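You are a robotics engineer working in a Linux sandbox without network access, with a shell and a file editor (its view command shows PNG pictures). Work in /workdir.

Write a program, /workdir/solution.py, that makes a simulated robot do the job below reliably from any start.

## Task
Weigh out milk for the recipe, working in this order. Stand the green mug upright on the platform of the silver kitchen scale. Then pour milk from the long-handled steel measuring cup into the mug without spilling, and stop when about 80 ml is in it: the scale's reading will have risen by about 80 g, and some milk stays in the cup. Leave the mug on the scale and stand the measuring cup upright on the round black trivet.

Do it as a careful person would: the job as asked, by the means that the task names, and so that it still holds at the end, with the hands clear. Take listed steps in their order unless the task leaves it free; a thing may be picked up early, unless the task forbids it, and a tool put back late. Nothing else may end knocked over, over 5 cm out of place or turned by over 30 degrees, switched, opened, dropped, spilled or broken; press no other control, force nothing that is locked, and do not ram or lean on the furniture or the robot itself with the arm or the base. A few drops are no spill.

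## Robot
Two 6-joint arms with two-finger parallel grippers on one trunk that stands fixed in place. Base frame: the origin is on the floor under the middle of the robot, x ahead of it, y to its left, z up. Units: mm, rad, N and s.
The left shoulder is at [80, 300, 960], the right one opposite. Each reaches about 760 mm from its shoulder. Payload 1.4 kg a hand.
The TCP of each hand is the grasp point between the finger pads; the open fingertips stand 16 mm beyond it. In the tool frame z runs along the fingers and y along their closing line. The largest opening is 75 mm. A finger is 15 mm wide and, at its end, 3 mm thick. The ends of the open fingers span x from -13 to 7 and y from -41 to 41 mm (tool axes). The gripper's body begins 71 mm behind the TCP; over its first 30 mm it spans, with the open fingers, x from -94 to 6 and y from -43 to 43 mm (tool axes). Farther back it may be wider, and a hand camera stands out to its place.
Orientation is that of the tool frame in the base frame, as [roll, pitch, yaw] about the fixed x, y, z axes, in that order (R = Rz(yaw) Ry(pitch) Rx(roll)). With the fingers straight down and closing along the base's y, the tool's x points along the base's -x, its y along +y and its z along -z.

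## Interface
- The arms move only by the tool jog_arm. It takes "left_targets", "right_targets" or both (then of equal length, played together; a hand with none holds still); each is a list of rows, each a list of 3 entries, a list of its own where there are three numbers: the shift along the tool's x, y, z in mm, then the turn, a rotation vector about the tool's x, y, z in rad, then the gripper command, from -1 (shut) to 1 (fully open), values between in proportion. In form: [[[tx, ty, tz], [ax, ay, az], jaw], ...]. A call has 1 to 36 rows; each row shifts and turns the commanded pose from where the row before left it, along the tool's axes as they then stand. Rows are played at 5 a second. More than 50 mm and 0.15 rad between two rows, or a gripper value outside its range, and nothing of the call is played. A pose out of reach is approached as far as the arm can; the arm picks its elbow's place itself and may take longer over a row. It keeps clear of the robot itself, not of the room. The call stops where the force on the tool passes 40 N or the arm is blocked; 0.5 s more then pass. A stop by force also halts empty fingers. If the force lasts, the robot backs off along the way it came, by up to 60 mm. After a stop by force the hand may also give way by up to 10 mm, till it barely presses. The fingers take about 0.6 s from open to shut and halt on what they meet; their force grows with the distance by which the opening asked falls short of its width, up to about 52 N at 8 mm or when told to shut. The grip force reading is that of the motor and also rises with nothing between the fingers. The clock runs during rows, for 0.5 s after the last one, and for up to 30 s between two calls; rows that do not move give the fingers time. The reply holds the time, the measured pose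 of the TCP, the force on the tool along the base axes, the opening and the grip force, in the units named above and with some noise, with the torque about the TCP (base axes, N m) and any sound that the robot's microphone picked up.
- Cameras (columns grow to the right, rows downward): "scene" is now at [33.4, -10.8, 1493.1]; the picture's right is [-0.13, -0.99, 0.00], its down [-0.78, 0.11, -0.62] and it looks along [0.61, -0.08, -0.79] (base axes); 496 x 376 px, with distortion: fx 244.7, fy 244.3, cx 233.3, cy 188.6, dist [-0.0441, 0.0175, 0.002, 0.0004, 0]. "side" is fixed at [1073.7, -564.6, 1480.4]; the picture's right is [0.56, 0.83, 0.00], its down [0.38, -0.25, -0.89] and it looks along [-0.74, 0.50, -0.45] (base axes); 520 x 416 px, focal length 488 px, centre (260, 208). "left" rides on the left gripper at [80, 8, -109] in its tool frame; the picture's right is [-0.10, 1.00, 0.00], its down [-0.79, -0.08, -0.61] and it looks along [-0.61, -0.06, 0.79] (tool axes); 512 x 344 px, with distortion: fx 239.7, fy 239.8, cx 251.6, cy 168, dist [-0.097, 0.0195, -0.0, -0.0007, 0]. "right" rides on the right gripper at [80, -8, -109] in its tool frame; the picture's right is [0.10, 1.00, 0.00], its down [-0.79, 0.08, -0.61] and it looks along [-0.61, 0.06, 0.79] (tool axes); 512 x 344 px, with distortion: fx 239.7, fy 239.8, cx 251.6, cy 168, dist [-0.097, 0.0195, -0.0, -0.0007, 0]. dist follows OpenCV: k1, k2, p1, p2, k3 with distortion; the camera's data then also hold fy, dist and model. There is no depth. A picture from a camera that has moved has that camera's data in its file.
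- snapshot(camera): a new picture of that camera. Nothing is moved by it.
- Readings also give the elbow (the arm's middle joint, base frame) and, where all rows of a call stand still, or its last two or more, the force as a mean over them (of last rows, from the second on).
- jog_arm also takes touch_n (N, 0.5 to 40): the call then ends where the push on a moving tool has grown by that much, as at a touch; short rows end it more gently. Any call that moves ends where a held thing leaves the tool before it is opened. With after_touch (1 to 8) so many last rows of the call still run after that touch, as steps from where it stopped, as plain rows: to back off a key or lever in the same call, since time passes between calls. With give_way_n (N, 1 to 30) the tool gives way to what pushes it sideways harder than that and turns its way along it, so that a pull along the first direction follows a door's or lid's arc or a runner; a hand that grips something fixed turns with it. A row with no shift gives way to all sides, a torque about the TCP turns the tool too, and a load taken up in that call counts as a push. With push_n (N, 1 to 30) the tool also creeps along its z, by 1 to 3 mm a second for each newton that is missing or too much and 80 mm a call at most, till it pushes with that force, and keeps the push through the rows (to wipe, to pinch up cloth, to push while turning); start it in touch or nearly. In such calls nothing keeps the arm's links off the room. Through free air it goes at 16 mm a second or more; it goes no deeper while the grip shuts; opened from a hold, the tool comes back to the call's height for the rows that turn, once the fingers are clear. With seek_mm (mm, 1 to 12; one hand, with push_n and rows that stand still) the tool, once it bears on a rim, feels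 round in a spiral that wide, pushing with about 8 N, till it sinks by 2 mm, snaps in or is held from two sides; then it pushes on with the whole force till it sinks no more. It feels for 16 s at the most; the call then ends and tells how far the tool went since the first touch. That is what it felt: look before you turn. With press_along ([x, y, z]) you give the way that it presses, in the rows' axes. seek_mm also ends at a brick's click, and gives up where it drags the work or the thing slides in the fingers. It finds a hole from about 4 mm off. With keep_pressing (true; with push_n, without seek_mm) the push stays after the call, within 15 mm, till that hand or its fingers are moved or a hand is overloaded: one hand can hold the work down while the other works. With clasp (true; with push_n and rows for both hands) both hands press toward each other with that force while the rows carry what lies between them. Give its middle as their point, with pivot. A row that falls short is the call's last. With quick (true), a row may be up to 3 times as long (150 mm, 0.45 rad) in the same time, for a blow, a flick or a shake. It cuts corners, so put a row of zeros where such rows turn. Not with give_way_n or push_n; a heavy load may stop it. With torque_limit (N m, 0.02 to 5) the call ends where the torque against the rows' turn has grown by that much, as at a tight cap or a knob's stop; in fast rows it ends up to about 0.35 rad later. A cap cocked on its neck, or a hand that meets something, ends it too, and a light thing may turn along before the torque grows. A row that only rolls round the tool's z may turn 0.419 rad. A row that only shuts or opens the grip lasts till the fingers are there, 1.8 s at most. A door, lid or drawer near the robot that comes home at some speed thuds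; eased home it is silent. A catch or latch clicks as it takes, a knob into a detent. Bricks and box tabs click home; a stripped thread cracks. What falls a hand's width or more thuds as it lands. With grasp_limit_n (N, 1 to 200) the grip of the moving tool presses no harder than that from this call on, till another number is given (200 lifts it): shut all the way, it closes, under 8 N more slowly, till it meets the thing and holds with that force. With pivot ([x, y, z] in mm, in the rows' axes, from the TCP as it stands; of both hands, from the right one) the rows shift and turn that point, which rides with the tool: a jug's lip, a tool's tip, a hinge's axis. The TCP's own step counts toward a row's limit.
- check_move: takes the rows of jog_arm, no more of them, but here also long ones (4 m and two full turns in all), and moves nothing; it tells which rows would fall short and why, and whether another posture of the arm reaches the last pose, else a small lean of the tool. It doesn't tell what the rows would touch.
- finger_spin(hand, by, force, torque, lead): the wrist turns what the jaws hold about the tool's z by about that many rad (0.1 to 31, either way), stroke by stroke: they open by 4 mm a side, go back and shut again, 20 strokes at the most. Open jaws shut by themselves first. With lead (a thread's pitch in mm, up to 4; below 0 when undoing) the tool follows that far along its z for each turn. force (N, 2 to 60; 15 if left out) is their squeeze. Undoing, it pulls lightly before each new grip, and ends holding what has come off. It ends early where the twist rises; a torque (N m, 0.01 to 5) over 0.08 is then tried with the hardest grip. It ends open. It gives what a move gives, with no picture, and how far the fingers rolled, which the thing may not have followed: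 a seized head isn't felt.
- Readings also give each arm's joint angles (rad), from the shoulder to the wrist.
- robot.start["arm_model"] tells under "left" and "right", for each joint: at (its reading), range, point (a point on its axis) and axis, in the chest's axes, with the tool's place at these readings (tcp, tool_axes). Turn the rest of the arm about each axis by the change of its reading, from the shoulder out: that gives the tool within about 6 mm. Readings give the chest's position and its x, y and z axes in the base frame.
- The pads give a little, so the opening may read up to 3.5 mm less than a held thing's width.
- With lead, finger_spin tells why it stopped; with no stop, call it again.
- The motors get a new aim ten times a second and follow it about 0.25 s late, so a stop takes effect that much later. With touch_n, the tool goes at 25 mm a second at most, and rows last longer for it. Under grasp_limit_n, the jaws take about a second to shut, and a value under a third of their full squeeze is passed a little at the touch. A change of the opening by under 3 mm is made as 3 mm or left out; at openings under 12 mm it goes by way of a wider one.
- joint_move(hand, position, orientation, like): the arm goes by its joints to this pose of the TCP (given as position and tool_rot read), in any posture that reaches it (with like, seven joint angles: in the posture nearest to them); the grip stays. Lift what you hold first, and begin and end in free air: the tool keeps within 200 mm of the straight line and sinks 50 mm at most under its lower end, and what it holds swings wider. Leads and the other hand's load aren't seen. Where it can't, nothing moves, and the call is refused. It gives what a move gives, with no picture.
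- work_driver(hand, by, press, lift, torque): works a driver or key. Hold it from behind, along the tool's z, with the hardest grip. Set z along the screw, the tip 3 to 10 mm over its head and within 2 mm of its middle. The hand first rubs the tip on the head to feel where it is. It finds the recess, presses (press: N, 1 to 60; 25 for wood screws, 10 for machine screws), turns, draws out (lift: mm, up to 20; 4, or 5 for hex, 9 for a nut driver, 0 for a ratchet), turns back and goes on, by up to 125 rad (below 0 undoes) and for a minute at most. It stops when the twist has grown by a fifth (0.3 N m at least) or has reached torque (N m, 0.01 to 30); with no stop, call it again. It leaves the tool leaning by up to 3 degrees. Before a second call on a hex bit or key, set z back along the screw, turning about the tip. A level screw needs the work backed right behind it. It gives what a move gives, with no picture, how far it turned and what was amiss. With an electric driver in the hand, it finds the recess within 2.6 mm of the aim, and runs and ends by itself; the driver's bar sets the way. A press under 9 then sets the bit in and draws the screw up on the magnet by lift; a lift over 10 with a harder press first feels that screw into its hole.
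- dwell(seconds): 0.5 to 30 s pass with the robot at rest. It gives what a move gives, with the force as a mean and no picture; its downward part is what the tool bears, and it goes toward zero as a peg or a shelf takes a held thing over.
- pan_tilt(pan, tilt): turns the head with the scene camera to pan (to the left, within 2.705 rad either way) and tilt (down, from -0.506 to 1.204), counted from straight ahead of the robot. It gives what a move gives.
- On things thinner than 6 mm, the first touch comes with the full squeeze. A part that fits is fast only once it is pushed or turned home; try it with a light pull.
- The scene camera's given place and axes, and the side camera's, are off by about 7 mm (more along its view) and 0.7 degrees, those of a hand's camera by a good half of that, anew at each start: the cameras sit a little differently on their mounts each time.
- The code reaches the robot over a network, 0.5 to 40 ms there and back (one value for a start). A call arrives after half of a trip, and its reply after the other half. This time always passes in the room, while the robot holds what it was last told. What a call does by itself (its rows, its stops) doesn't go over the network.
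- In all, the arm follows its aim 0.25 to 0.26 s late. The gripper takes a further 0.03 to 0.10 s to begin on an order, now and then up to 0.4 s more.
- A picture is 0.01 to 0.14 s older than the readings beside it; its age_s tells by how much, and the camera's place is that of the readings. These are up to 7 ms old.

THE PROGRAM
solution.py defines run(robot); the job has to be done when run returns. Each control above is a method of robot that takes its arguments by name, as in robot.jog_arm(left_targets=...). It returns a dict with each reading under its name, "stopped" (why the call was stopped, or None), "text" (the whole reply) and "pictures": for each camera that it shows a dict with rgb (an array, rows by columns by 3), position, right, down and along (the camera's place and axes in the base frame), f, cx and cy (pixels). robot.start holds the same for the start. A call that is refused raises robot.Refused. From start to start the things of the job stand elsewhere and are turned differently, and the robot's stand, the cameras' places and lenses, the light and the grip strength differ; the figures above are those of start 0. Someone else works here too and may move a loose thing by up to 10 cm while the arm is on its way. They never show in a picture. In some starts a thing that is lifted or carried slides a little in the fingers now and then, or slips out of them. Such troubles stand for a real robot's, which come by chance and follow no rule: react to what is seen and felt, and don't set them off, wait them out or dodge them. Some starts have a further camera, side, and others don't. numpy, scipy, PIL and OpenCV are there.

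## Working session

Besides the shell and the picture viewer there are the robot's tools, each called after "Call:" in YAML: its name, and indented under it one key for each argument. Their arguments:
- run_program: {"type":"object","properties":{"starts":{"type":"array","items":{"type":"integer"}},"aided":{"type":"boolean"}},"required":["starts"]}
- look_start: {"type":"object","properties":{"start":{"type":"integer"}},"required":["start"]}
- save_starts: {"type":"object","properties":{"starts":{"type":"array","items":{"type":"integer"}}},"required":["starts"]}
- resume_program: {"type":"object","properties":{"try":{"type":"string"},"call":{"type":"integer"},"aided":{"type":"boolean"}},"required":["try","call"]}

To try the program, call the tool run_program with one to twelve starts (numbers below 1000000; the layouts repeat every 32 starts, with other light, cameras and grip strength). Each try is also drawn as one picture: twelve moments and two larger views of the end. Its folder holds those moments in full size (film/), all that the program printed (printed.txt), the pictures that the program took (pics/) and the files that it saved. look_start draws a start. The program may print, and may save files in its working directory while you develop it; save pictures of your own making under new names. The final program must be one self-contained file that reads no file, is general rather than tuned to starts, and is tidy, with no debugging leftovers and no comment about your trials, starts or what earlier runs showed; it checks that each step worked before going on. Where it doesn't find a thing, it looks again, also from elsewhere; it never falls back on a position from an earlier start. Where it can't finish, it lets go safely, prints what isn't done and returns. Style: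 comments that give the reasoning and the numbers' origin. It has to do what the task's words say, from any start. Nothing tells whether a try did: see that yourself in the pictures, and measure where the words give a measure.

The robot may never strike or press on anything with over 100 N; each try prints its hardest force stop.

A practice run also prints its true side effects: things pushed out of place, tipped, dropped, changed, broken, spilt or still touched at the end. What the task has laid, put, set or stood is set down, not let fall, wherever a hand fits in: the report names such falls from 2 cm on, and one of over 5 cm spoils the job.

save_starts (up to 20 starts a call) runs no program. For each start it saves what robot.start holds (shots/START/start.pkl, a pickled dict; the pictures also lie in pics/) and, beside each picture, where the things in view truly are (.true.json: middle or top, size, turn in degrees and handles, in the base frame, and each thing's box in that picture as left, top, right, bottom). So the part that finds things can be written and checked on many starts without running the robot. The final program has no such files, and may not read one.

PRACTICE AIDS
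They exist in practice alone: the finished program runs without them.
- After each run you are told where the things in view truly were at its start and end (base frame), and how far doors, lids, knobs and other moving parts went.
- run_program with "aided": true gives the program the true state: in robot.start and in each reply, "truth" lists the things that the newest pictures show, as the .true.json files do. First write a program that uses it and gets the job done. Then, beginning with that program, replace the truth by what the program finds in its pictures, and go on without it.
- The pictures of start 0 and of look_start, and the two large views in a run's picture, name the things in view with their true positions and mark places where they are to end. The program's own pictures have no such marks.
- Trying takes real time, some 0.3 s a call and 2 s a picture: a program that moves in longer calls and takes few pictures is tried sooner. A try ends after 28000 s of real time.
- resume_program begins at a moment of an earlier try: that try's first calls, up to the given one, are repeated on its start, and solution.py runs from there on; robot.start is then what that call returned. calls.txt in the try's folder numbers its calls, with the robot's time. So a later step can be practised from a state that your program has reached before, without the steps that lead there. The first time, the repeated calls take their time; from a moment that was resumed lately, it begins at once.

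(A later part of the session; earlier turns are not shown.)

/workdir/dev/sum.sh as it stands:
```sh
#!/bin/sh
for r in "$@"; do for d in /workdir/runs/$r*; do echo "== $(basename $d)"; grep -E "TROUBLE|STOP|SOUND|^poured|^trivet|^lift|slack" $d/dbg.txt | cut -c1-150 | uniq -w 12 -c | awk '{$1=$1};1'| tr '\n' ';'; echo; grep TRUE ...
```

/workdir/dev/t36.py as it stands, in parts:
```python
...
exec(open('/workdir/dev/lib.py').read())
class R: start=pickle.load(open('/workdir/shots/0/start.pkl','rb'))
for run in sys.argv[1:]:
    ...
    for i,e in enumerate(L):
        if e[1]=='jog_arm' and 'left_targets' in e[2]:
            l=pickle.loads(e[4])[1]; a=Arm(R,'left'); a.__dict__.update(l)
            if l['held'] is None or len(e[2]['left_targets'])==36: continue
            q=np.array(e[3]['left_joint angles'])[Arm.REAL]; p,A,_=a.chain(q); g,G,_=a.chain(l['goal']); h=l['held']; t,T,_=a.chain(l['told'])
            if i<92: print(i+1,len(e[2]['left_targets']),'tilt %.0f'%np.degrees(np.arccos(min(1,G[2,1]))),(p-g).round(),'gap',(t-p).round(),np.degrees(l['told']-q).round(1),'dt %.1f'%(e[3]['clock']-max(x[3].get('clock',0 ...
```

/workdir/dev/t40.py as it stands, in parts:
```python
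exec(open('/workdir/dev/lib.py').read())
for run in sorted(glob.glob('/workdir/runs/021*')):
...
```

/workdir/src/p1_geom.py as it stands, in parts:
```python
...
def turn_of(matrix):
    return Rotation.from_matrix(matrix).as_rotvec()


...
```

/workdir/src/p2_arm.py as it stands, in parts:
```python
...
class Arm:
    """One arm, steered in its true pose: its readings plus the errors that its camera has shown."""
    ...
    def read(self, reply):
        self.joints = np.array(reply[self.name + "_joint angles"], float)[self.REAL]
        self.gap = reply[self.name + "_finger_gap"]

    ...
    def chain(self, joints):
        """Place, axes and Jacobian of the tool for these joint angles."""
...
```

Call:
run_program:
  starts: [10,4,6,8,9,11,12,13,15,17,18,19]
  aided: true

```text
start 10: the program ran to its end; ended at 556 s after 267 calls; force stops 0; side effects: none; picture: runs/022_start10/film.png
truly, at the start (base frame, mm): mug middle [550.0, -336.0, 947.0], turned 9.0 degrees; kitchen scale pan top [638.0, -100.0, 918.0], turned -90.0 degrees; measuring cup middle [709.0, 23.0, 926.0], turned -90.0 degrees; trivet top [470.0, 192.0, 918.0], turned -46.0 degrees; trivet middle [470.0, 192.0, 909.0], turned -46.0 degrees; kitchen scale tare button middle [534.0, -155.0, 919.0], slid to -0.0 (shut 0.0, open 2.0); top right drawer unit drawer middle [609.0, -250.0, 781.0], slid to 0.0 (shut 0.0, open 475.0); kitchen scale middle [620.0, -100.0, 909.0], turned -90.0 degrees; second right drawer unit drawer middle [609.0, -250.0, 637.0], slid to 0.0 (shut 0.0, open 475.0); right base cupboard door middle [409.0, 151.0, 511.0], turned to 0.0 degrees (shut 0.0, open 108.0)
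truly, at the end (base frame, mm): mug middle [674.0, -141.0, 965.0], turned -53.0 degrees; kitchen scale pan top [638.0, -100.0, 918.0], turned -90.0 degrees; measuring cup middle [734.0, 20.0, 926.0], turned -65.0 degrees; trivet top [470.0, 192.0, 918.0], turned -46.0 degrees; trivet middle [470.0, 192.0, 909.0], turned -46.0 degrees; kitchen scale tare button middle [534.0, -155.0, 919.0], slid to -0.0 (shut 0.0, open 2.0)
truly, parts that move: kitchen scale tare button slides from 0 (shut) to 2 (open) mm: -0 at the start, -0 to -0 on the way, -0 at the end; top right drawer unit drawer slides from 0 (shut) to 475 (open) mm: 0 at the start, 0 to 0 on the way, 0 at the end; second right drawer unit drawer slides from 0 (shut) to 475 (open) mm: 0 at the start, 0 to 0 on the way, 0 at the end; right base cupboard door turns from 0 (shut) to 108 (open) degrees: 0 at the start, 0 to 0 on the way, 0 at the end
Starting over: the mug is not where it was.
Starting over: the left arm was stopped: stopped in row 1 (left hand): the arm was blocked; the commanded pose is now the measured one.
Starting over: the left arm was stopped: stopped in row 8 (left hand): the held thing left the tool; the commanded pose is now the measured one.
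Starting over: the left hand has no proper hold.
Starting over: the left hand has no proper hold.
Starting over: the left hand has no proper hold.
Starting over: the left hand has no proper hold.
Not done: pour the milk.
Not done: stand the measuring cup on the trivet.

start 4: the program ran to its end; ended at 267 s after 144 calls; force stops 0; side effects: none; picture: runs/022_start4/film.png
truly, at the start (base frame, mm): mug middle [503.0, -361.0, 947.0], turned 34.0 degrees; kitchen scale pan top [588.0, -100.0, 918.0], turned -90.0 degrees; measuring cup middle [659.0, 23.0, 926.0], turned -90.0 degrees; trivet top [429.0, 214.0, 918.0], turned -167.0 degrees; trivet middle [429.0, 214.0, 909.0], turned -167.0 degrees; kitchen scale tare button middle [484.0, -155.0, 919.0], slid to -0.0 (shut 0.0, open 2.0); crumb tub middle [722.0, 325.0, 926.0], turned -73.0 degrees
truly, at the end (base frame, mm): mug middle [598.0, -113.0, 965.0], turned -6.0 degrees; kitchen scale pan top [588.0, -100.0, 918.0], turned -90.0 degrees; measuring cup middle [439.0, 193.0, 944.0], turned -51.0 degrees; trivet top [429.0, 214.0, 918.0], turned -167.0 degrees; trivet middle [429.0, 214.0, 909.0], turned -167.0 degrees; kitchen scale tare button middle [484.0, -155.0, 919.0], slid to -0.0 (shut 0.0, open 2.0)
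truly, parts that move: kitchen scale tare button slides from 0 (shut) to 2 (open) mm: -0 at the start, -0 to -0 on the way, -0 at the end; top right drawer unit drawer slides from 0 (shut) to 475 (open) mm: 0 at the start, 0 to 0 on the way, 0 at the end; second right drawer unit drawer slides from 0 (shut) to 475 (open) mm: 0 at the start, 0 to 0 on the way, 0 at the end
The scale's reading rose by 81 g; 80 g were asked.

start 6: the program ran to its end; ended at 389 s after 190 calls; force stops 0; side effects: none; picture: runs/022_start6/film.png
truly, at the start (base frame, mm): mug middle [473.0, -280.0, 947.0], turned 98.0 degrees; kitchen scale pan top [638.0, -100.0, 918.0], turned -90.0 degrees; measuring cup middle [709.0, 23.0, 926.0], turned -90.0 degrees; trivet top [480.0, 167.0, 918.0], turned -83.0 degrees; trivet middle [480.0, 167.0, 909.0], turned -83.0 degrees; kitchen scale tare button middle [534.0, -155.0, 919.0], slid to -0.0 (shut 0.0, open 2.0); top right drawer unit drawer middle [609.0, -250.0, 781.0], slid to 0.0 (shut 0.0, open 475.0); kitchen scale middle [620.0, -100.0, 909.0], turned -90.0 degrees; second right drawer unit drawer middle [609.0, -250.0, 637.0], slid to 0.0 (shut 0.0, open 475.0); right base cupboard door middle [409.0, 151.0, 511.0], turned to 0.0 degrees (shut 0.0, open 108.0)
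truly, at the end (base frame, mm): mug middle [624.0, -101.0, 965.0], turned 135.0 degrees; kitchen scale pan top [638.0, -100.0, 918.0], turned -90.0 degrees; measuring cup middle [488.0, 145.0, 944.0], turned -71.0 degrees; trivet top [480.0, 167.0, 918.0], turned -83.0 degrees; trivet middle [480.0, 167.0, 909.0], turned -83.0 degrees; kitchen scale tare button middle [534.0, -155.0, 919.0], slid to -0.0 (shut 0.0, open 2.0)
truly, parts that move: kitchen scale tare button slides from 0 (shut) to 2 (open) mm: -0 at the start, -0 to -0 on the way, -0 at the end; top right drawer unit drawer slides from 0 (shut) to 475 (open) mm: 0 at the start, 0 to 0 on the way, 0 at the end; second right drawer unit drawer slides from 0 (shut) to 475 (open) mm: 0 at the start, 0 to 0 on the way, 0 at the end; right base cupboard door turns from 0 (shut) to 108 (open) degrees: 0 at the start, 0 to 0 on the way, 0 at the end
Starting over: the mug is not where it was.
The scale's reading rose by 81 g; 80 g were asked.

start 8: the program ran to its end; ended at 255 s after 136 calls; force stops 0; side effects: none; picture: runs/022_start8/film.png
truly, at the start (base frame, mm): mug middle [499.0, -300.0, 947.0], turned 95.0 degrees; kitchen scale pan top [588.0, -50.0, 918.0], turned -90.0 degrees; measuring cup middle [659.0, 73.0, 926.0], turned -90.0 degrees; trivet top [416.0, 146.0, 918.0], turned -175.0 degrees; trivet middle [416.0, 146.0, 909.0], turned -175.0 degrees; crumb tub middle [722.0, 375.0, 926.0], turned -73.0 degrees; kitchen scale tare button middle [484.0, -105.0, 919.0], slid to -0.0 (shut 0.0, open 2.0)
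truly, at the end (base frame, mm): mug middle [570.0, -49.0, 965.0], turned 153.0 degrees; kitchen scale pan top [588.0, -50.0, 918.0], turned -90.0 degrees; measuring cup middle [432.0, 118.0, 944.0], turned -58.0 degrees; trivet top [416.0, 146.0, 918.0], turned -175.0 degrees; trivet middle [416.0, 146.0, 909.0], turned -175.0 degrees; kitchen scale tare button middle [484.0, -105.0, 919.0], slid to -0.0 (shut 0.0, open 2.0)
truly, parts that move: kitchen scale tare button slides from 0 (shut) to 2 (open) mm: -0 at the start, -0 to -0 on the way, -0 at the end; top right drawer unit drawer slides from 0 (shut) to 475 (open) mm: 0 at the start, 0 to 0 on the way, 0 at the end; second right drawer unit drawer slides from 0 (shut) to 475 (open) mm: 0 at the start, 0 to 0 on the way, 0 at the end
The scale's reading rose by 80 g; 80 g were asked.

start 9: the program ran to its end; ended at 260 s after 140 calls; force stops 0; side effects: none; picture: runs/022_start9/film.png
truly, at the start (base frame, mm): mug middle [386.0, -253.0, 947.0], turned 177.0 degrees; kitchen scale pan top [588.0, -50.0, 918.0], turned -90.0 degrees; measuring cup middle [659.0, 73.0, 926.0], turned -90.0 degrees; trivet top [448.0, 181.0, 918.0], turned -158.0 degrees; trivet middle [448.0, 181.0, 909.0], turned -158.0 degrees; crumb tub middle [722.0, 375.0, 926.0], turned -73.0 degrees; kitchen scale tare button middle [484.0, -105.0, 919.0], slid to -0.0 (shut 0.0, open 2.0)
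truly, at the end (base frame, mm): mug middle [567.0, -69.0, 965.0], turned -156.0 degrees; kitchen scale pan top [588.0, -50.0, 918.0], turned -90.0 degrees; measuring cup middle [461.0, 164.0, 944.0], turned -51.0 degrees; trivet top [448.0, 181.0, 918.0], turned -158.0 degrees; trivet middle [448.0, 181.0, 909.0], turned -158.0 degrees; kitchen scale tare button middle [484.0, -105.0, 919.0], slid to -0.0 (shut 0.0, open 2.0)
truly, parts that move: kitchen scale tare button slides from 0 (shut) to 2 (open) mm: -0 at the start, -0 to -0 on the way, -0 at the end; top right drawer unit drawer slides from 0 (shut) to 475 (open) mm: 0 at the start, 0 to 0 on the way, 0 at the end; second right drawer unit drawer slides from 0 (shut) to 475 (open) mm: 0 at the start, 0 to 0 on the way, 0 at the end
The scale's reading rose by 80 g; 80 g were asked.

start 11: the program ran to its end; ended at 262 s after 142 calls; force stops 0; side effects: none; picture: runs/022_start11/film.png
truly, at the start (base frame, mm): mug middle [492.0, -288.0, 947.0], turned -40.0 degrees; kitchen scale pan top [638.0, -100.0, 918.0], turned -90.0 degrees; measuring cup middle [709.0, 23.0, 926.0], turned -90.0 degrees; trivet top [500.0, 121.0, 918.0], turned -171.0 degrees; trivet middle [500.0, 121.0, 909.0], turned -171.0 degrees; kitchen scale tare button middle [534.0, -155.0, 919.0], slid to -0.0 (shut 0.0, open 2.0); top right drawer unit drawer middle [609.0, -250.0, 781.0], slid to 0.0 (shut 0.0, open 475.0); kitchen scale middle [620.0, -100.0, 909.0], turned -90.0 degrees; second right drawer unit drawer middle [609.0, -250.0, 637.0], slid to 0.0 (shut 0.0, open 475.0); right base cupboard door middle [409.0, 151.0, 511.0], turned to 0.0 degrees (shut 0.0, open 108.0)
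truly, at the end (base frame, mm): mug middle [649.0, -114.0, 965.0], turned -6.0 degrees; kitchen scale pan top [638.0, -100.0, 918.0], turned -90.0 degrees; measuring cup middle [506.0, 86.0, 944.0], turned -90.0 degrees; trivet top [500.0, 121.0, 918.0], turned -171.0 degrees; kitchen scale tare button middle [534.0, -155.0, 919.0], slid to -0.0 (shut 0.0, open 2.0); trivet middle [500.0, 121.0, 909.0], turned -171.0 degrees
truly, parts that move: kitchen scale tare button slides from 0 (shut) to 2 (open) mm: -0 at the start, -0 to -0 on the way, -0 at the end; top right drawer unit drawer slides from 0 (shut) to 475 (open) mm: 0 at the start, 0 to 0 on the way, 0 at the end; second right drawer unit drawer slides from 0 (shut) to 475 (open) mm: 0 at the start, 0 to 0 on the way, 0 at the end; right base cupboard door turns from 0 (shut) to 108 (open) degrees: 0 at the start, 0 to 0 on the way, 0 at the end
The scale's reading rose by 82 g; 80 g were asked.

start 12: the program ran to its end; ended at 260 s after 142 calls; force stops 0; side effects: none; picture: runs/022_start12/film.png
truly, at the start (base frame, mm): mug middle [578.0, -277.0, 947.0], turned -81.0 degrees; kitchen scale pan top [638.0, -100.0, 918.0], turned -90.0 degrees; measuring cup middle [709.0, 23.0, 926.0], turned -90.0 degrees; trivet top [496.0, 103.0, 918.0], turned 90.0 degrees; kitchen scale tare button middle [534.0, -155.0, 919.0], slid to -0.0 (shut 0.0, open 2.0); trivet middle [496.0, 103.0, 909.0], turned 90.0 degrees; top right drawer unit drawer middle [609.0, -250.0, 781.0], slid to 0.0 (shut 0.0, open 475.0); kitchen scale middle [620.0, -100.0, 909.0], turned -90.0 degrees; second right drawer unit drawer middle [609.0, -250.0, 637.0], slid to 0.0 (shut 0.0, open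 475.0); right base cupboard door middle [409.0, 151.0, 511.0], turned to 0.0 degrees (shut 0.0, open 108.0)
truly, at the end (base frame, mm): mug middle [631.0, -131.0, 965.0], turned -61.0 degrees; kitchen scale pan top [638.0, -100.0, 918.0], turned -90.0 degrees; measuring cup middle [505.0, 73.0, 944.0], turned -90.0 degrees; trivet top [496.0, 103.0, 918.0], turned 90.0 degrees; kitchen scale tare button middle [534.0, -155.0, 919.0], slid to -0.0 (shut 0.0, open 2.0)
truly, parts that move: kitchen scale tare button slides from 0 (shut) to 2 (open) mm: -0 at the start, -0 to -0 on the way, -0 at the end; top right drawer unit drawer slides from 0 (shut) to 475 (open) mm: 0 at the start, 0 to 0 on the way, 0 at the end; second right drawer unit drawer slides from 0 (shut) to 475 (open) mm: 0 at the start, 0 to 0 on the way, 0 at the end; right base cupboard door turns from 0 (shut) to 108 (open) degrees: 0 at the start, 0 to 0 on the way, 0 at the end
The scale's reading rose by 79 g; 80 g were asked.

start 13: the program ran to its end; ended at 312 s after 198 calls; force stops 0; side effects: none; picture: runs/022_start13/film.png
truly, at the start (base frame, mm): mug middle [522.0, -343.0, 947.0], turned 105.0 degrees; kitchen scale pan top [588.0, -50.0, 918.0], turned -90.0 degrees; measuring cup middle [659.0, 73.0, 926.0], turned -90.0 degrees; trivet top [424.0, 200.0, 918.0], turned -9.0 degrees; trivet middle [424.0, 200.0, 909.0], turned -9.0 degrees
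truly, at the end (base frame, mm): mug middle [575.0, -51.0, 965.0], turned 127.0 degrees; kitchen scale pan top [588.0, -50.0, 918.0], turned -90.0 degrees; measuring cup middle [452.0, 182.0, 944.0], turned -52.0 degrees; trivet top [424.0, 200.0, 918.0], turned -9.0 degrees; trivet middle [424.0, 200.0, 909.0], turned -9.0 degrees; kitchen scale tare button middle [484.0, -105.0, 919.0], slid to -0.0 (shut 0.0, open 2.0)
truly, parts that move: kitchen scale tare button slides from 0 (shut) to 2 (open) mm: -0 at the start, -0 to -0 on the way, -0 at the end; top right drawer unit drawer slides from 0 (shut) to 475 (open) mm: 0 at the start, 0 to 0 on the way, 0 at the end; second right drawer unit drawer slides from 0 (shut) to 475 (open) mm: 0 at the start, 0 to 0 on the way, 0 at the end
Starting over: cannot see the trivet, the measuring cup, the mug.
Starting over: cannot see the measuring cup, the mug.
Starting over: cannot see the trivet, the measuring cup, the mug.
Starting over: cannot see the trivet, the measuring cup, the mug.
Starting over: cannot see the trivet, the measuring cup, the mug.
Starting over: cannot see the trivet, the measuring cup, the mug.
The scale's reading rose by 79 g; 80 g were asked.

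start 15: the program ran to its end; ended at 331 s after 172 calls; force stops 0; side effects: none; picture: runs/022_start15/film.png
truly, at the start (base frame, mm): mug middle [569.0, -312.0, 947.0], turned 140.0 degrees; kitchen scale pan top [638.0, -100.0, 918.0], turned -90.0 degrees; measuring cup middle [709.0, 23.0, 926.0], turned -90.0 degrees; trivet top [469.0, 215.0, 918.0], turned -123.0 degrees; trivet middle [469.0, 215.0, 909.0], turned -123.0 degrees; kitchen scale tare button middle [534.0, -155.0, 919.0], slid to -0.0 (shut 0.0, open 2.0); top right drawer unit drawer middle [609.0, -250.0, 781.0], slid to 0.0 (shut 0.0, open 475.0); kitchen scale middle [620.0, -100.0, 909.0], turned -90.0 degrees; second right drawer unit drawer middle [609.0, -250.0, 637.0], slid to 0.0 (shut 0.0, open 475.0); right base cupboard door middle [409.0, 151.0, 511.0], turned to 0.0 degrees (shut 0.0, open 108.0)
truly, at the end (base frame, mm): mug middle [612.0, -101.0, 965.0], turned 152.0 degrees; kitchen scale pan top [638.0, -100.0, 918.0], turned -90.0 degrees; measuring cup middle [518.0, 192.0, 944.0], turned -38.0 degrees; trivet top [469.0, 215.0, 918.0], turned -123.0 degrees; trivet middle [469.0, 215.0, 909.0], turned -123.0 degrees; kitchen scale tare button middle [534.0, -155.0, 919.0], slid to -0.0 (shut 0.0, open 2.0)
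truly, parts that move: kitchen scale tare button slides from 0 (shut) to 2 (open) mm: -0 at the start, -0 to -0 on the way, -0 at the end; top right drawer unit drawer slides from 0 (shut) to 475 (open) mm: 0 at the start, 0 to 0 on the way, 0 at the end; second right drawer unit drawer slides from 0 (shut) to 475 (open) mm: 0 at the start, 0 to 0 on the way, 0 at the end; right base cupboard door turns from 0 (shut) to 108 (open) degrees: 0 at the start, 0 to 0 on the way, 0 at the end
Starting over: the left hand has no proper hold.
The scale's reading rose by 79 g; 80 g were asked.

start 17: the program ran to its end; ended at 330 s after 183 calls; force stops 0; side effects: none; picture: runs/022_start17/film.png
truly, at the start (base frame, mm): mug middle [396.0, -221.0, 947.0], turned 112.0 degrees; kitchen scale pan top [588.0, -50.0, 918.0], turned -90.0 degrees; measuring cup middle [659.0, 73.0, 926.0], turned -90.0 degrees; trivet top [431.0, 182.0, 918.0], turned -84.0 degrees; trivet middle [431.0, 182.0, 909.0], turned -84.0 degrees; crumb tub middle [722.0, 375.0, 926.0], turned -73.0 degrees
truly, at the end (base frame, mm): mug middle [566.0, -47.0, 965.0], turned 129.0 degrees; kitchen scale pan top [588.0, -50.0, 918.0], turned -90.0 degrees; measuring cup middle [431.0, 163.0, 944.0], turned -61.0 degrees; trivet top [431.0, 182.0, 918.0], turned -84.0 degrees; trivet middle [431.0, 182.0, 909.0], turned -84.0 degrees; kitchen scale tare button middle [484.0, -105.0, 919.0], slid to -0.0 (shut 0.0, open 2.0)
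truly, parts that move: kitchen scale tare button slides from 0 (shut) to 2 (open) mm: -0 at the start, -0 to -0 on the way, -0 at the end; top right drawer unit drawer slides from 0 (shut) to 475 (open) mm: 0 at the start, 0 to 0 on the way, 0 at the end; second right drawer unit drawer slides from 0 (shut) to 475 (open) mm: 0 at the start, 0 to 0 on the way, 0 at the end
Starting over: the mug is not where it was.
Starting over: the right arm was stopped: stopped in row 15 (right hand): the held thing left the tool; the commanded pose is now the measured one.
The scale's reading rose by 78 g; 80 g were asked.

start 18: the program ran to its end; ended at 258 s after 138 calls; force stops 0; side effects: none; picture: runs/022_start18/film.png
truly, at the start (base frame, mm): mug middle [476.0, -336.0, 947.0], turned -63.0 degrees; kitchen scale pan top [588.0, -50.0, 918.0], turned -90.0 degrees; measuring cup middle [659.0, 73.0, 926.0], turned -90.0 degrees; trivet top [457.0, 217.0, 918.0], turned 168.0 degrees; trivet middle [457.0, 217.0, 909.0], turned 168.0 degrees; crumb tub middle [722.0, 375.0, 926.0], turned -73.0 degrees; kitchen scale tare button middle [484.0, -105.0, 919.0], slid to -0.0 (shut 0.0, open 2.0)
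truly, at the end (base frame, mm): mug middle [603.0, -68.0, 965.0], turned -26.0 degrees; kitchen scale pan top [588.0, -50.0, 918.0], turned -90.0 degrees; measuring cup middle [476.0, 198.0, 944.0], turned -51.0 degrees; trivet top [457.0, 217.0, 918.0], turned 168.0 degrees; trivet middle [457.0, 217.0, 909.0], turned 168.0 degrees; kitchen scale tare button middle [484.0, -105.0, 919.0], slid to -0.0 (shut 0.0, open 2.0)
truly, parts that move: kitchen scale tare button slides from 0 (shut) to 2 (open) mm: -0 at the start, -0 to -0 on the way, -0 at the end; top right drawer unit drawer slides from 0 (shut) to 475 (open) mm: 0 at the start, 0 to 0 on the way, 0 at the end; second right drawer unit drawer slides from 0 (shut) to 475 (open) mm: 0 at the start, 0 to 0 on the way, 0 at the end
The scale's reading rose by 79 g; 80 g were asked.

start 19: the program ran to its end; ended at 285 s after 144 calls; force stops 0; side effects: none; picture: runs/022_start19/film.png
truly, at the start (base frame, mm): mug middle [449.0, -174.0, 947.0], turned 99.0 degrees; kitchen scale pan top [638.0, -50.0, 918.0], turned -90.0 degrees; measuring cup middle [709.0, 73.0, 926.0], turned -90.0 degrees; trivet top [498.0, 184.0, 918.0], turned 22.0 degrees; trivet middle [498.0, 184.0, 909.0], turned 22.0 degrees; kitchen scale tare button middle [534.0, -105.0, 919.0], slid to -0.0 (shut 0.0, open 2.0); top right drawer unit drawer middle [609.0, -200.0, 781.0], slid to 0.0 (shut 0.0, open 475.0); right base cupboard door middle [409.0, 201.0, 511.0], turned to 0.0 degrees (shut 0.0, open 108.0); kitchen scale middle [620.0, -50.0, 909.0], turned -90.0 degrees; second right drawer unit drawer middle [609.0, -200.0, 637.0], slid to 0.0 (shut 0.0, open 475.0)
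truly, at the end (base frame, mm): mug middle [614.0, -46.0, 965.0], turned 150.0 degrees; kitchen scale pan top [638.0, -50.0, 918.0], turned -90.0 degrees; measuring cup middle [522.0, 151.0, 944.0], turned -55.0 degrees; trivet top [498.0, 184.0, 918.0], turned 22.0 degrees; trivet middle [498.0, 184.0, 909.0], turned 22.0 degrees
truly, parts that move: kitchen scale tare button slides from 0 (shut) to 2 (open) mm: -0 at the start, -0 to -0 on the way, -0 at the end; top right drawer unit drawer slides from 0 (shut) to 475 (open) mm: 0 at the start, 0 to 0 on the way, 0 at the end; right base cupboard door turns from 0 (shut) to 108 (open) degrees: 0 at the start, 0 to 0 on the way, 0 at the end; second right drawer unit drawer slides from 0 (shut) to 475 (open) mm: 0 at the start, 0 to 0 on the way, 0 at the end
The scale's reading rose by 77 g; 80 g were asked.
```

```bash
cd /workdir; dev/sum.sh 022 | cut -c1-330; grep -vE "^ sq|^read|^tip|^  (scale|trivet|cup|mug)" runs/022_start10/dbg.txt | cut -c1-130 | sed -n '12,100p'
```

```text
== 022_start10
1 TROUBLE the mug is not where it was 14;1 STOP 70 stopped in row 28 (left hand): the arm was blocked; the commanded pose is now the measured one;1 lift 3.6 [ 1.4 -1.1 -15.3];1 STOP 75 stopped in row 10 (left hand): the arm was blocked; the commanded pose is now the measured one;1 STOP 77 stopped in row 3 (left hand): the arm wa
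  mid   lat   h   tilt 
== 022_start11
1 lift 2.2 [ 1.2 0.6 -1.7];1 poured 82;1 trivet [-11.2 -0.8 0. ] 0.70;
  mid 2.1 4.5 lat -0.5 2.7 h 15.1 19.4 tilt 51
== 022_start12
1 lift 2.7 [ 1.4 -1. 1.2];1 poured 79;1 trivet [-6.9 1.8 0. ] 0.69;
  mid 3.8 7.1 lat -2.7 -1.1 h 15.4 20.8 tilt 56
== 022_start13
1 lift 2.0 [ 1.2 -0.3 0.2];1 poured 79;1 trivet [-14.2 7.2 0. ] 0.66;6 TROUBLE cannot see the trivet, the measuring cup, the mug 144;
  mid 0.2 5. lat -1.4 3.1 h 12.3 20.7 tilt 53
== 022_start15
1 lift 2.1 [ 2.5 -0.1 1.3];1 poured 79;1 trivet [-10.1 -5.3 0. ] 0.68;1 TROUBLE the left hand has no proper hold 163;
  mid 1.8 5.1 lat 0.2 1.5 h 14.7 21.5 tilt 58
== 022_start17
1 TROUBLE the mug is not where it was 12;1 STOP 31 stopped in row 15 (right hand): the held thing left the tool; the commanded pose is now the measured one;1 TROUBLE the right arm was stopped: stopped in row 15 (right hand): the held thing left the tool; the commanded pose is now the measured one 31;1 lift 2.2 [-0. -0.3 -2.5];1 
  mid 3.2 5.6 lat 0.9 3. h 13.3 18.6 tilt 60
== 022_start18
1 lift 2.1 [ 0.5 -0.9 1.6];1 poured 79;1 trivet [2.7 1.1 0. ] 0.73;
  mid -0.7 3.1 lat 0.3 2.6 h 11.6 18.6 tilt 55
== 022_start19
1 STOP 56 stopped in row 12 (left hand): the arm was blocked; the commanded pose is now the measured one;1 STOP 57 stopped in row 28 (left hand): the arm was blocked; the commanded pose is now the measured one;1 lift 2.2 [ 1.9 -1.3 -12.9];1 STOP 58 stopped in row 33 (left hand): the arm was blocked; the commanded pose is now the
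  mid 0. 3.3 lat -0. 4.5 h 10.5 27.8 tilt 59
== 022_start4
1 lift 2.1 [0.1 0.4 1.3];1 poured 81;1 trivet [-18.3 -16.1 0. ] 0.67;
  mid -0.6 1.2 lat 2. 4.1 h 12.9 18.4 tilt 52
== 022_start6
1 lift 2.2 [ 0.9 -1.2 -0.6];1 TROUBLE the mug is not where it was 70;1 lift 2.2 [ 1.4 0.3 -0.3];1 poured 81;1 trivet [-12.8 -17.9 0. ] 0.61;
  mid 2.7 4.6 lat 1.2 3. h 17.1 22. tilt 52
== 022_start8
1 lift 2.2 [ 1.4 0.2 -0.1];1 poured 80;1 trivet [4.3 4.1 0. ] 0.68;
  mid -3. -0.7 lat -0.3 4.1 h 12.5 22.7 tilt 52
== 022_start9
1 lift 2.1 [1.2 1.8 5.8];1 poured 80;1 trivet [-2.3 -5.3 0. ] 0.68;
  mid 2.1 5.5 lat -2.2 2.3 h 10.1 17.1 tilt 57
mug r [-1.   1.2 -1.5] lean 0 0.84
at mug [-1.  -0.4 -1.1]
gap 11.5
held 11.5 [ 3.3 -2.3  3.3] 3 0.83
held 11.5 [-0.1 -0.1 -0.6] 3 0.81
low [-0.1  0.3  9.5]
down 5 [ 0.9 -0.2  7. ]
TODO ['pour the milk', 'stand the meas'] 48
scale r [ 2.5 -2.1  2.4] 0.71
scale r [ 2.3  0.8 -2.7] 0.69
watch l [-32.6  -5.7  -0.6] 0.63
cup [-2.6  3.9  6.9] 0.94
cup [-5.  -1.5 -3.8] 0.85
cup [-1.6 -0.3 -0.1] 0.66
at cup [-0.3 -0.3  3.2]
at cup [-0.  -0.5  4.4]
shut 3.6 [-1.7 -1.6  3.4]
STOP 70 stopped in row 28 (left hand): the arm was blocked; the commanded pose is now the measured one
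lift 3.6 [  1.4  -1.1 -15.3]
watch r [ 0.2 -0.6  1.7] 0.84
spot [ 8.9 -0.1 18. ] 0.78 TRUE tilt 16 mid/lat/h [ 5.  -3.8 73.6]
STOP 75 stopped in row 10 (left hand): the arm was blocked; the commanded pose is now the measured one
STOP 77 stopped in row 3 (left hand): the arm was blocked; the commanded pose is now the measured one
STOP 78 stopped in row 4 (left hand): the arm was blocked; the commanded pose is now the measured one
STOP 79 stopped in row 4 (left hand): the arm was blocked; the commanded pose is now the measured one
STOP 80 stopped in row 1 (left hand): the arm was blocked; the commanded pose is now the measured one
TROUBLE the left arm was stopped: stopped in row 1 (left hand): the arm was blocked; the commanded pose is now the measured one 80
STOP 81 stopped in row 6 (left hand): the arm was blocked; the commanded pose is now the measured one
STOP 83 stopped in row 5 (left hand): the arm was blocked; the commanded pose is now the measured one
low [-0.6 -1.  10.8]
down 5 [-1.4 -0.4 -0.9]
TODO ['pour the milk', 'stand the meas'] 96
scale r [ 4.7 -1.  -0.7] 0.68
scale r [-0.1  0.4 -0.5] 0.69
watch l [-33.9  -5.8  -1.5] 0.63
cup [-1.6  4.9  8.8] 0.94
cup [-4.8 -0.6 -4.4] 0.86
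cup [-1.9 -0.8 -1.4] 0.69
at cup [-0.3 -1.2  3.3]
at cup [0.1 1.3 0.2]
STOP 121 stopped in row 8 (left hand): the held thing left the tool; the commanded pose is now the measured one
TROUBLE the left arm was stopped: stopped in row 8 (left hand): the held thing left the tool; the commanded pose is now the measur
TODO ['pour the milk', 'stand the meas'] 130
scale r [ 4.7 -0.6 -1.1] 0.68
scale r [ 0.7 -1.6  0.5] 0.69
watch l [-33.5  -6.3  -1.1] 0.62
cup [-3.9  4.6  6.7] 0.96
cup [-4.7 -1.3 -2.3] 0.88
cup [-2.1  0.5 -1.2] 0.76
at cup [0.4 0.2 4.2]
at cup [0.4 1.  3.5]
shut 0.0 [-0.6 -1.2 30.4]
TROUBLE the left hand has no proper hold 153
TODO ['pour the milk', 'stand the meas'] 162
scale r [ 5.4 -0.2 -2.6] 0.68
scale r [ 0.  -3.2  4.1] 0.67
watch l [-33.6  -5.1  -1.3] 0.62
cup [-3.2 -0.3  8.3] 0.94
cup [-4.   2.2 -3.5] 0.90
cup [-2.3  0.5 -1.2] 0.83
at cup [-0.5 -0.6  3.9]
at cup [ 0.9  0.1 12. ]
shut 0.0 [-1.  -2.6 32. ]
TROUBLE the left hand has no proper hold 187
TODO ['pour the milk', 'stand the meas'] 196
scale r [ 8.6  0.6 -2. ] 0.66
scale r [-0.5 -1.9  0.2] 0.69
watch l [-30.   -7.   -2.1] 0.66
cup [-2.4  3.2  9.8] 0.92
cup [-4.1 -0.4 -4.4] 0.89
cup [-2.3  2.1 -1.2] 0.79
at cup [-0.4 -0.8  2.7]
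at cup [ 1.7 -0.5 12.7]
shut 0.0 [-1.1 -3.9 31. ]
TROUBLE the left hand has no proper hold 222
TODO ['pour the milk', 'stand the meas'] 231
scale r [ 4.5 -0.5  0.3] 0.67
scale r [ 1.  -0.8 -0.5] 0.67
watch l [-31.5  -7.9  -1.6] 0.68
cup [-2.5  0.5  9.7] 0.94
cup [-4.3  1.1 -4. ] 0.90
cup [-2.3  0.2 -2.5] 0.81
at cup [ 0.7 -0.2  3.4]
at cup [ 2.   0.8 12.6]
shut 0.0 [-0.9 -4.9 28.7]
TROUBLE the left hand has no proper hold 258
TODO ['pour the milk', 'stand the meas'] 267
```

```bash
cd /workdir && cat > dev/t41.py <<'E'
exec(open('/workdir/dev/lib.py').read())
class R: start=pickle.load(open('/workdir/shots/0/start.pkl','rb'))
out=[]
for f in sorted(glob.glob('/workdir/runs/02[1-9]*/log.pkl')):
    L=[e for e in pickle.load(open(f,'rb')) if e[0]=='call']; prev=None
    for i,e in enumerate(L):
        if e[1]=='jog_arm' and 'left_targets' in e[2]:
            l=pickle.loads(e[4])[1]; a=Arm(R,'left'); a.__dict__.update(l)
            q=np.array(e[3]['left_joint angles'])[Arm.REAL]; p,A,_=a.chain(q); t,T,_=a.chain(l['told']); g=a.chain(l['goal'])[0]
            rec=(np.linalg.norm(t-p),np.degrees(np.linalg.norm(turn_of(T@A.T))),f.split('/')[3],i+1,len(e[2]['left_targets']),np.degrees(l['told']-q).round(1),np.degrees(l['told']-l['goal']).round(1),(t-g).round(),e[3]['left_ft_force'],'%.1f'%(e[3]['clock']-max([x[3].get('clock',0) for x in L[:i]]+[0])))
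            if e[3]['stopped']:
                if 'blocked' in e[3]['stopped']: print('STOP %.0f %.1f'%rec[:2],*rec[2:]); print(e[3]['text'][:200].replace('\n','|') if len(out)<100 else '')
                break
            out.append(rec)
for k in (0,1):
    for r in sorted(out,key=lambda r:-r[k])[:7]: print('%.0f %.1f'%r[:2],*r[2:])
E
python3 dev/t41.py | cut -c1-200
```

```text
STOP 62 9.9 021_start10 81 5 [-0.2 -2.1 -1.5 -5.4 -0.3 -1.5] [-0.1 -1.7 -1.6 -3.3 -0.3 -1.1] [-6.  7. 47.] [-0.1, -0.8, -0.5] 2.3
clock: 162.4|left_position: [529.0, -188.7, 1132.8]|left_tool_rot: [1.414, 0.15, 0.319]|left_ft_force: [-0.1, -0.8, -0.5]|left_wrist_torque: [-0.05, 0.01, -0.01]|left_finger_gap: 2.2|left_grip_force: 
STOP 49 7.6 022_start10 70 28 [ 0.  -1.8 -1.1 -4.2  0.  -2. ] [ 0.  -1.1 -1.1 -2.6 -0.1 -1.5] [-5.  2. 33.] [-1.3, 0.4, -1.3] 6.7

STOP 19 4.3 022_start19 56 12 [ 0.1 -0.1 -0.4 -3.2 -0.2 -1.7] [ 0.2  0.   0.  -1.6 -0.2 -0.3] [-2. -3.  6.] [0.2, 0.5, -0.6] 3.4

64 13.3 021_start7 127 36 [-4.7 -2.4  1.6  0.5  8.5 -0.3] [-0.1 -0.8 -0.  -0.3  0.1 -1.3] [-2.  3.  7.] [2.3, -2.5, -2.5] 7.9
55 11.3 021_start16 122 36 [-4.8 -0.9  0.5 -0.4  6.5 -0.4] [-0.2 -0.8 -0.1 -1.2  0.2 -1.3] [-2.  2. 10.] [2.7, -0.8, -1.8] 7.8
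41 5.8 021_start10 64 1 [-0.2 -2.3  0.2 -3.4 -0.1 -0.5] [-0.1 -2.  -0.1 -3.4  0.  -0.8] [-6.  8. 39.] [4.3, -5.2, -1.1] 0.8
40 5.8 021_start10 63 8 [-0.1 -2.3  0.3 -3.5 -0.2 -0.7] [-0.1 -1.7 -0.7 -3.3 -0.3 -1.1] [-6.  7. 40.] [5.5, -7.6, -1.2] 2.6
39 5.9 021_start10 79 3 [-0.1 -1.8 -0.4 -3.2  0.  -0.8] [-0.1 -1.7 -0.7 -3.3  0.  -1.1] [-5.  8. 39.] [5.6, -5.2, -1.7] 1.9
39 6.1 021_start7 89 5 [ 0.2 -1.5 -1.2 -3.   0.4 -0.7] [ 0.1 -1.6 -1.6 -3.3  0.2 -1. ] [-5.  3. 43.] [-1.6, 1.7, -3.3] 1.8
39 5.8 022_start6 115 3 [ 0.  -1.2 -1.6 -2.4 -0.1 -1. ] [ 0.  -1.3 -1.1 -2.9 -0.  -1.3] [-4.  3. 38.] [-1.7, 1.5, -4.2] 1.2
64 13.3 021_start7 127 36 [-4.7 -2.4  1.6  0.5  8.5 -0.3] [-0.1 -0.8 -0.  -0.3  0.1 -1.3] [-2.  3.  7.] [2.3, -2.5, -2.5] 7.9
55 11.3 021_start16 122 36 [-4.8 -0.9  0.5 -0.4  6.5 -0.4] [-0.2 -0.8 -0.1 -1.2  0.2 -1.3] [-2.  2. 10.] [2.7, -0.8, -1.8] 7.8
38 6.3 021_start7 87 3 [ 0.4 -1.9 -0.3 -3.7  0.6 -0.8] [ 0.1 -1.5 -0.7 -3.3  0.2 -0.8] [-5.  3. 36.] [3.4, -3.6, -2.2] 2.0
39 6.1 021_start7 89 5 [ 0.2 -1.5 -1.2 -3.   0.4 -0.7] [ 0.1 -1.6 -1.6 -3.3  0.2 -1. ] [-5.  3. 43.] [-1.6, 1.7, -3.3] 1.8
38 6.0 022_start15 63 3 [ 0.  -1.4 -1.2 -2.6  0.1 -1.3] [ 0.  -1.2 -1.1 -2.9 -0.  -1.3] [-4.  3. 37.] [-2.9, 2.9, -3.2] 1.2
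39 5.9 021_start10 79 3 [-0.1 -1.8 -0.4 -3.2  0.  -0.8] [-0.1 -1.7 -0.7 -3.3  0.  -1.1] [-5.  8. 39.] [5.6, -5.2, -1.7] 1.9
37 5.8 022_start12 65 3 [-0.2 -1.3 -0.9 -2.9 -0.2 -1.1] [ 0.  -1.3 -1.1 -2.9 -0.  -1.4] [-3.  3. 37.] [-1.9, 2.2, -2.3] 1.1
```

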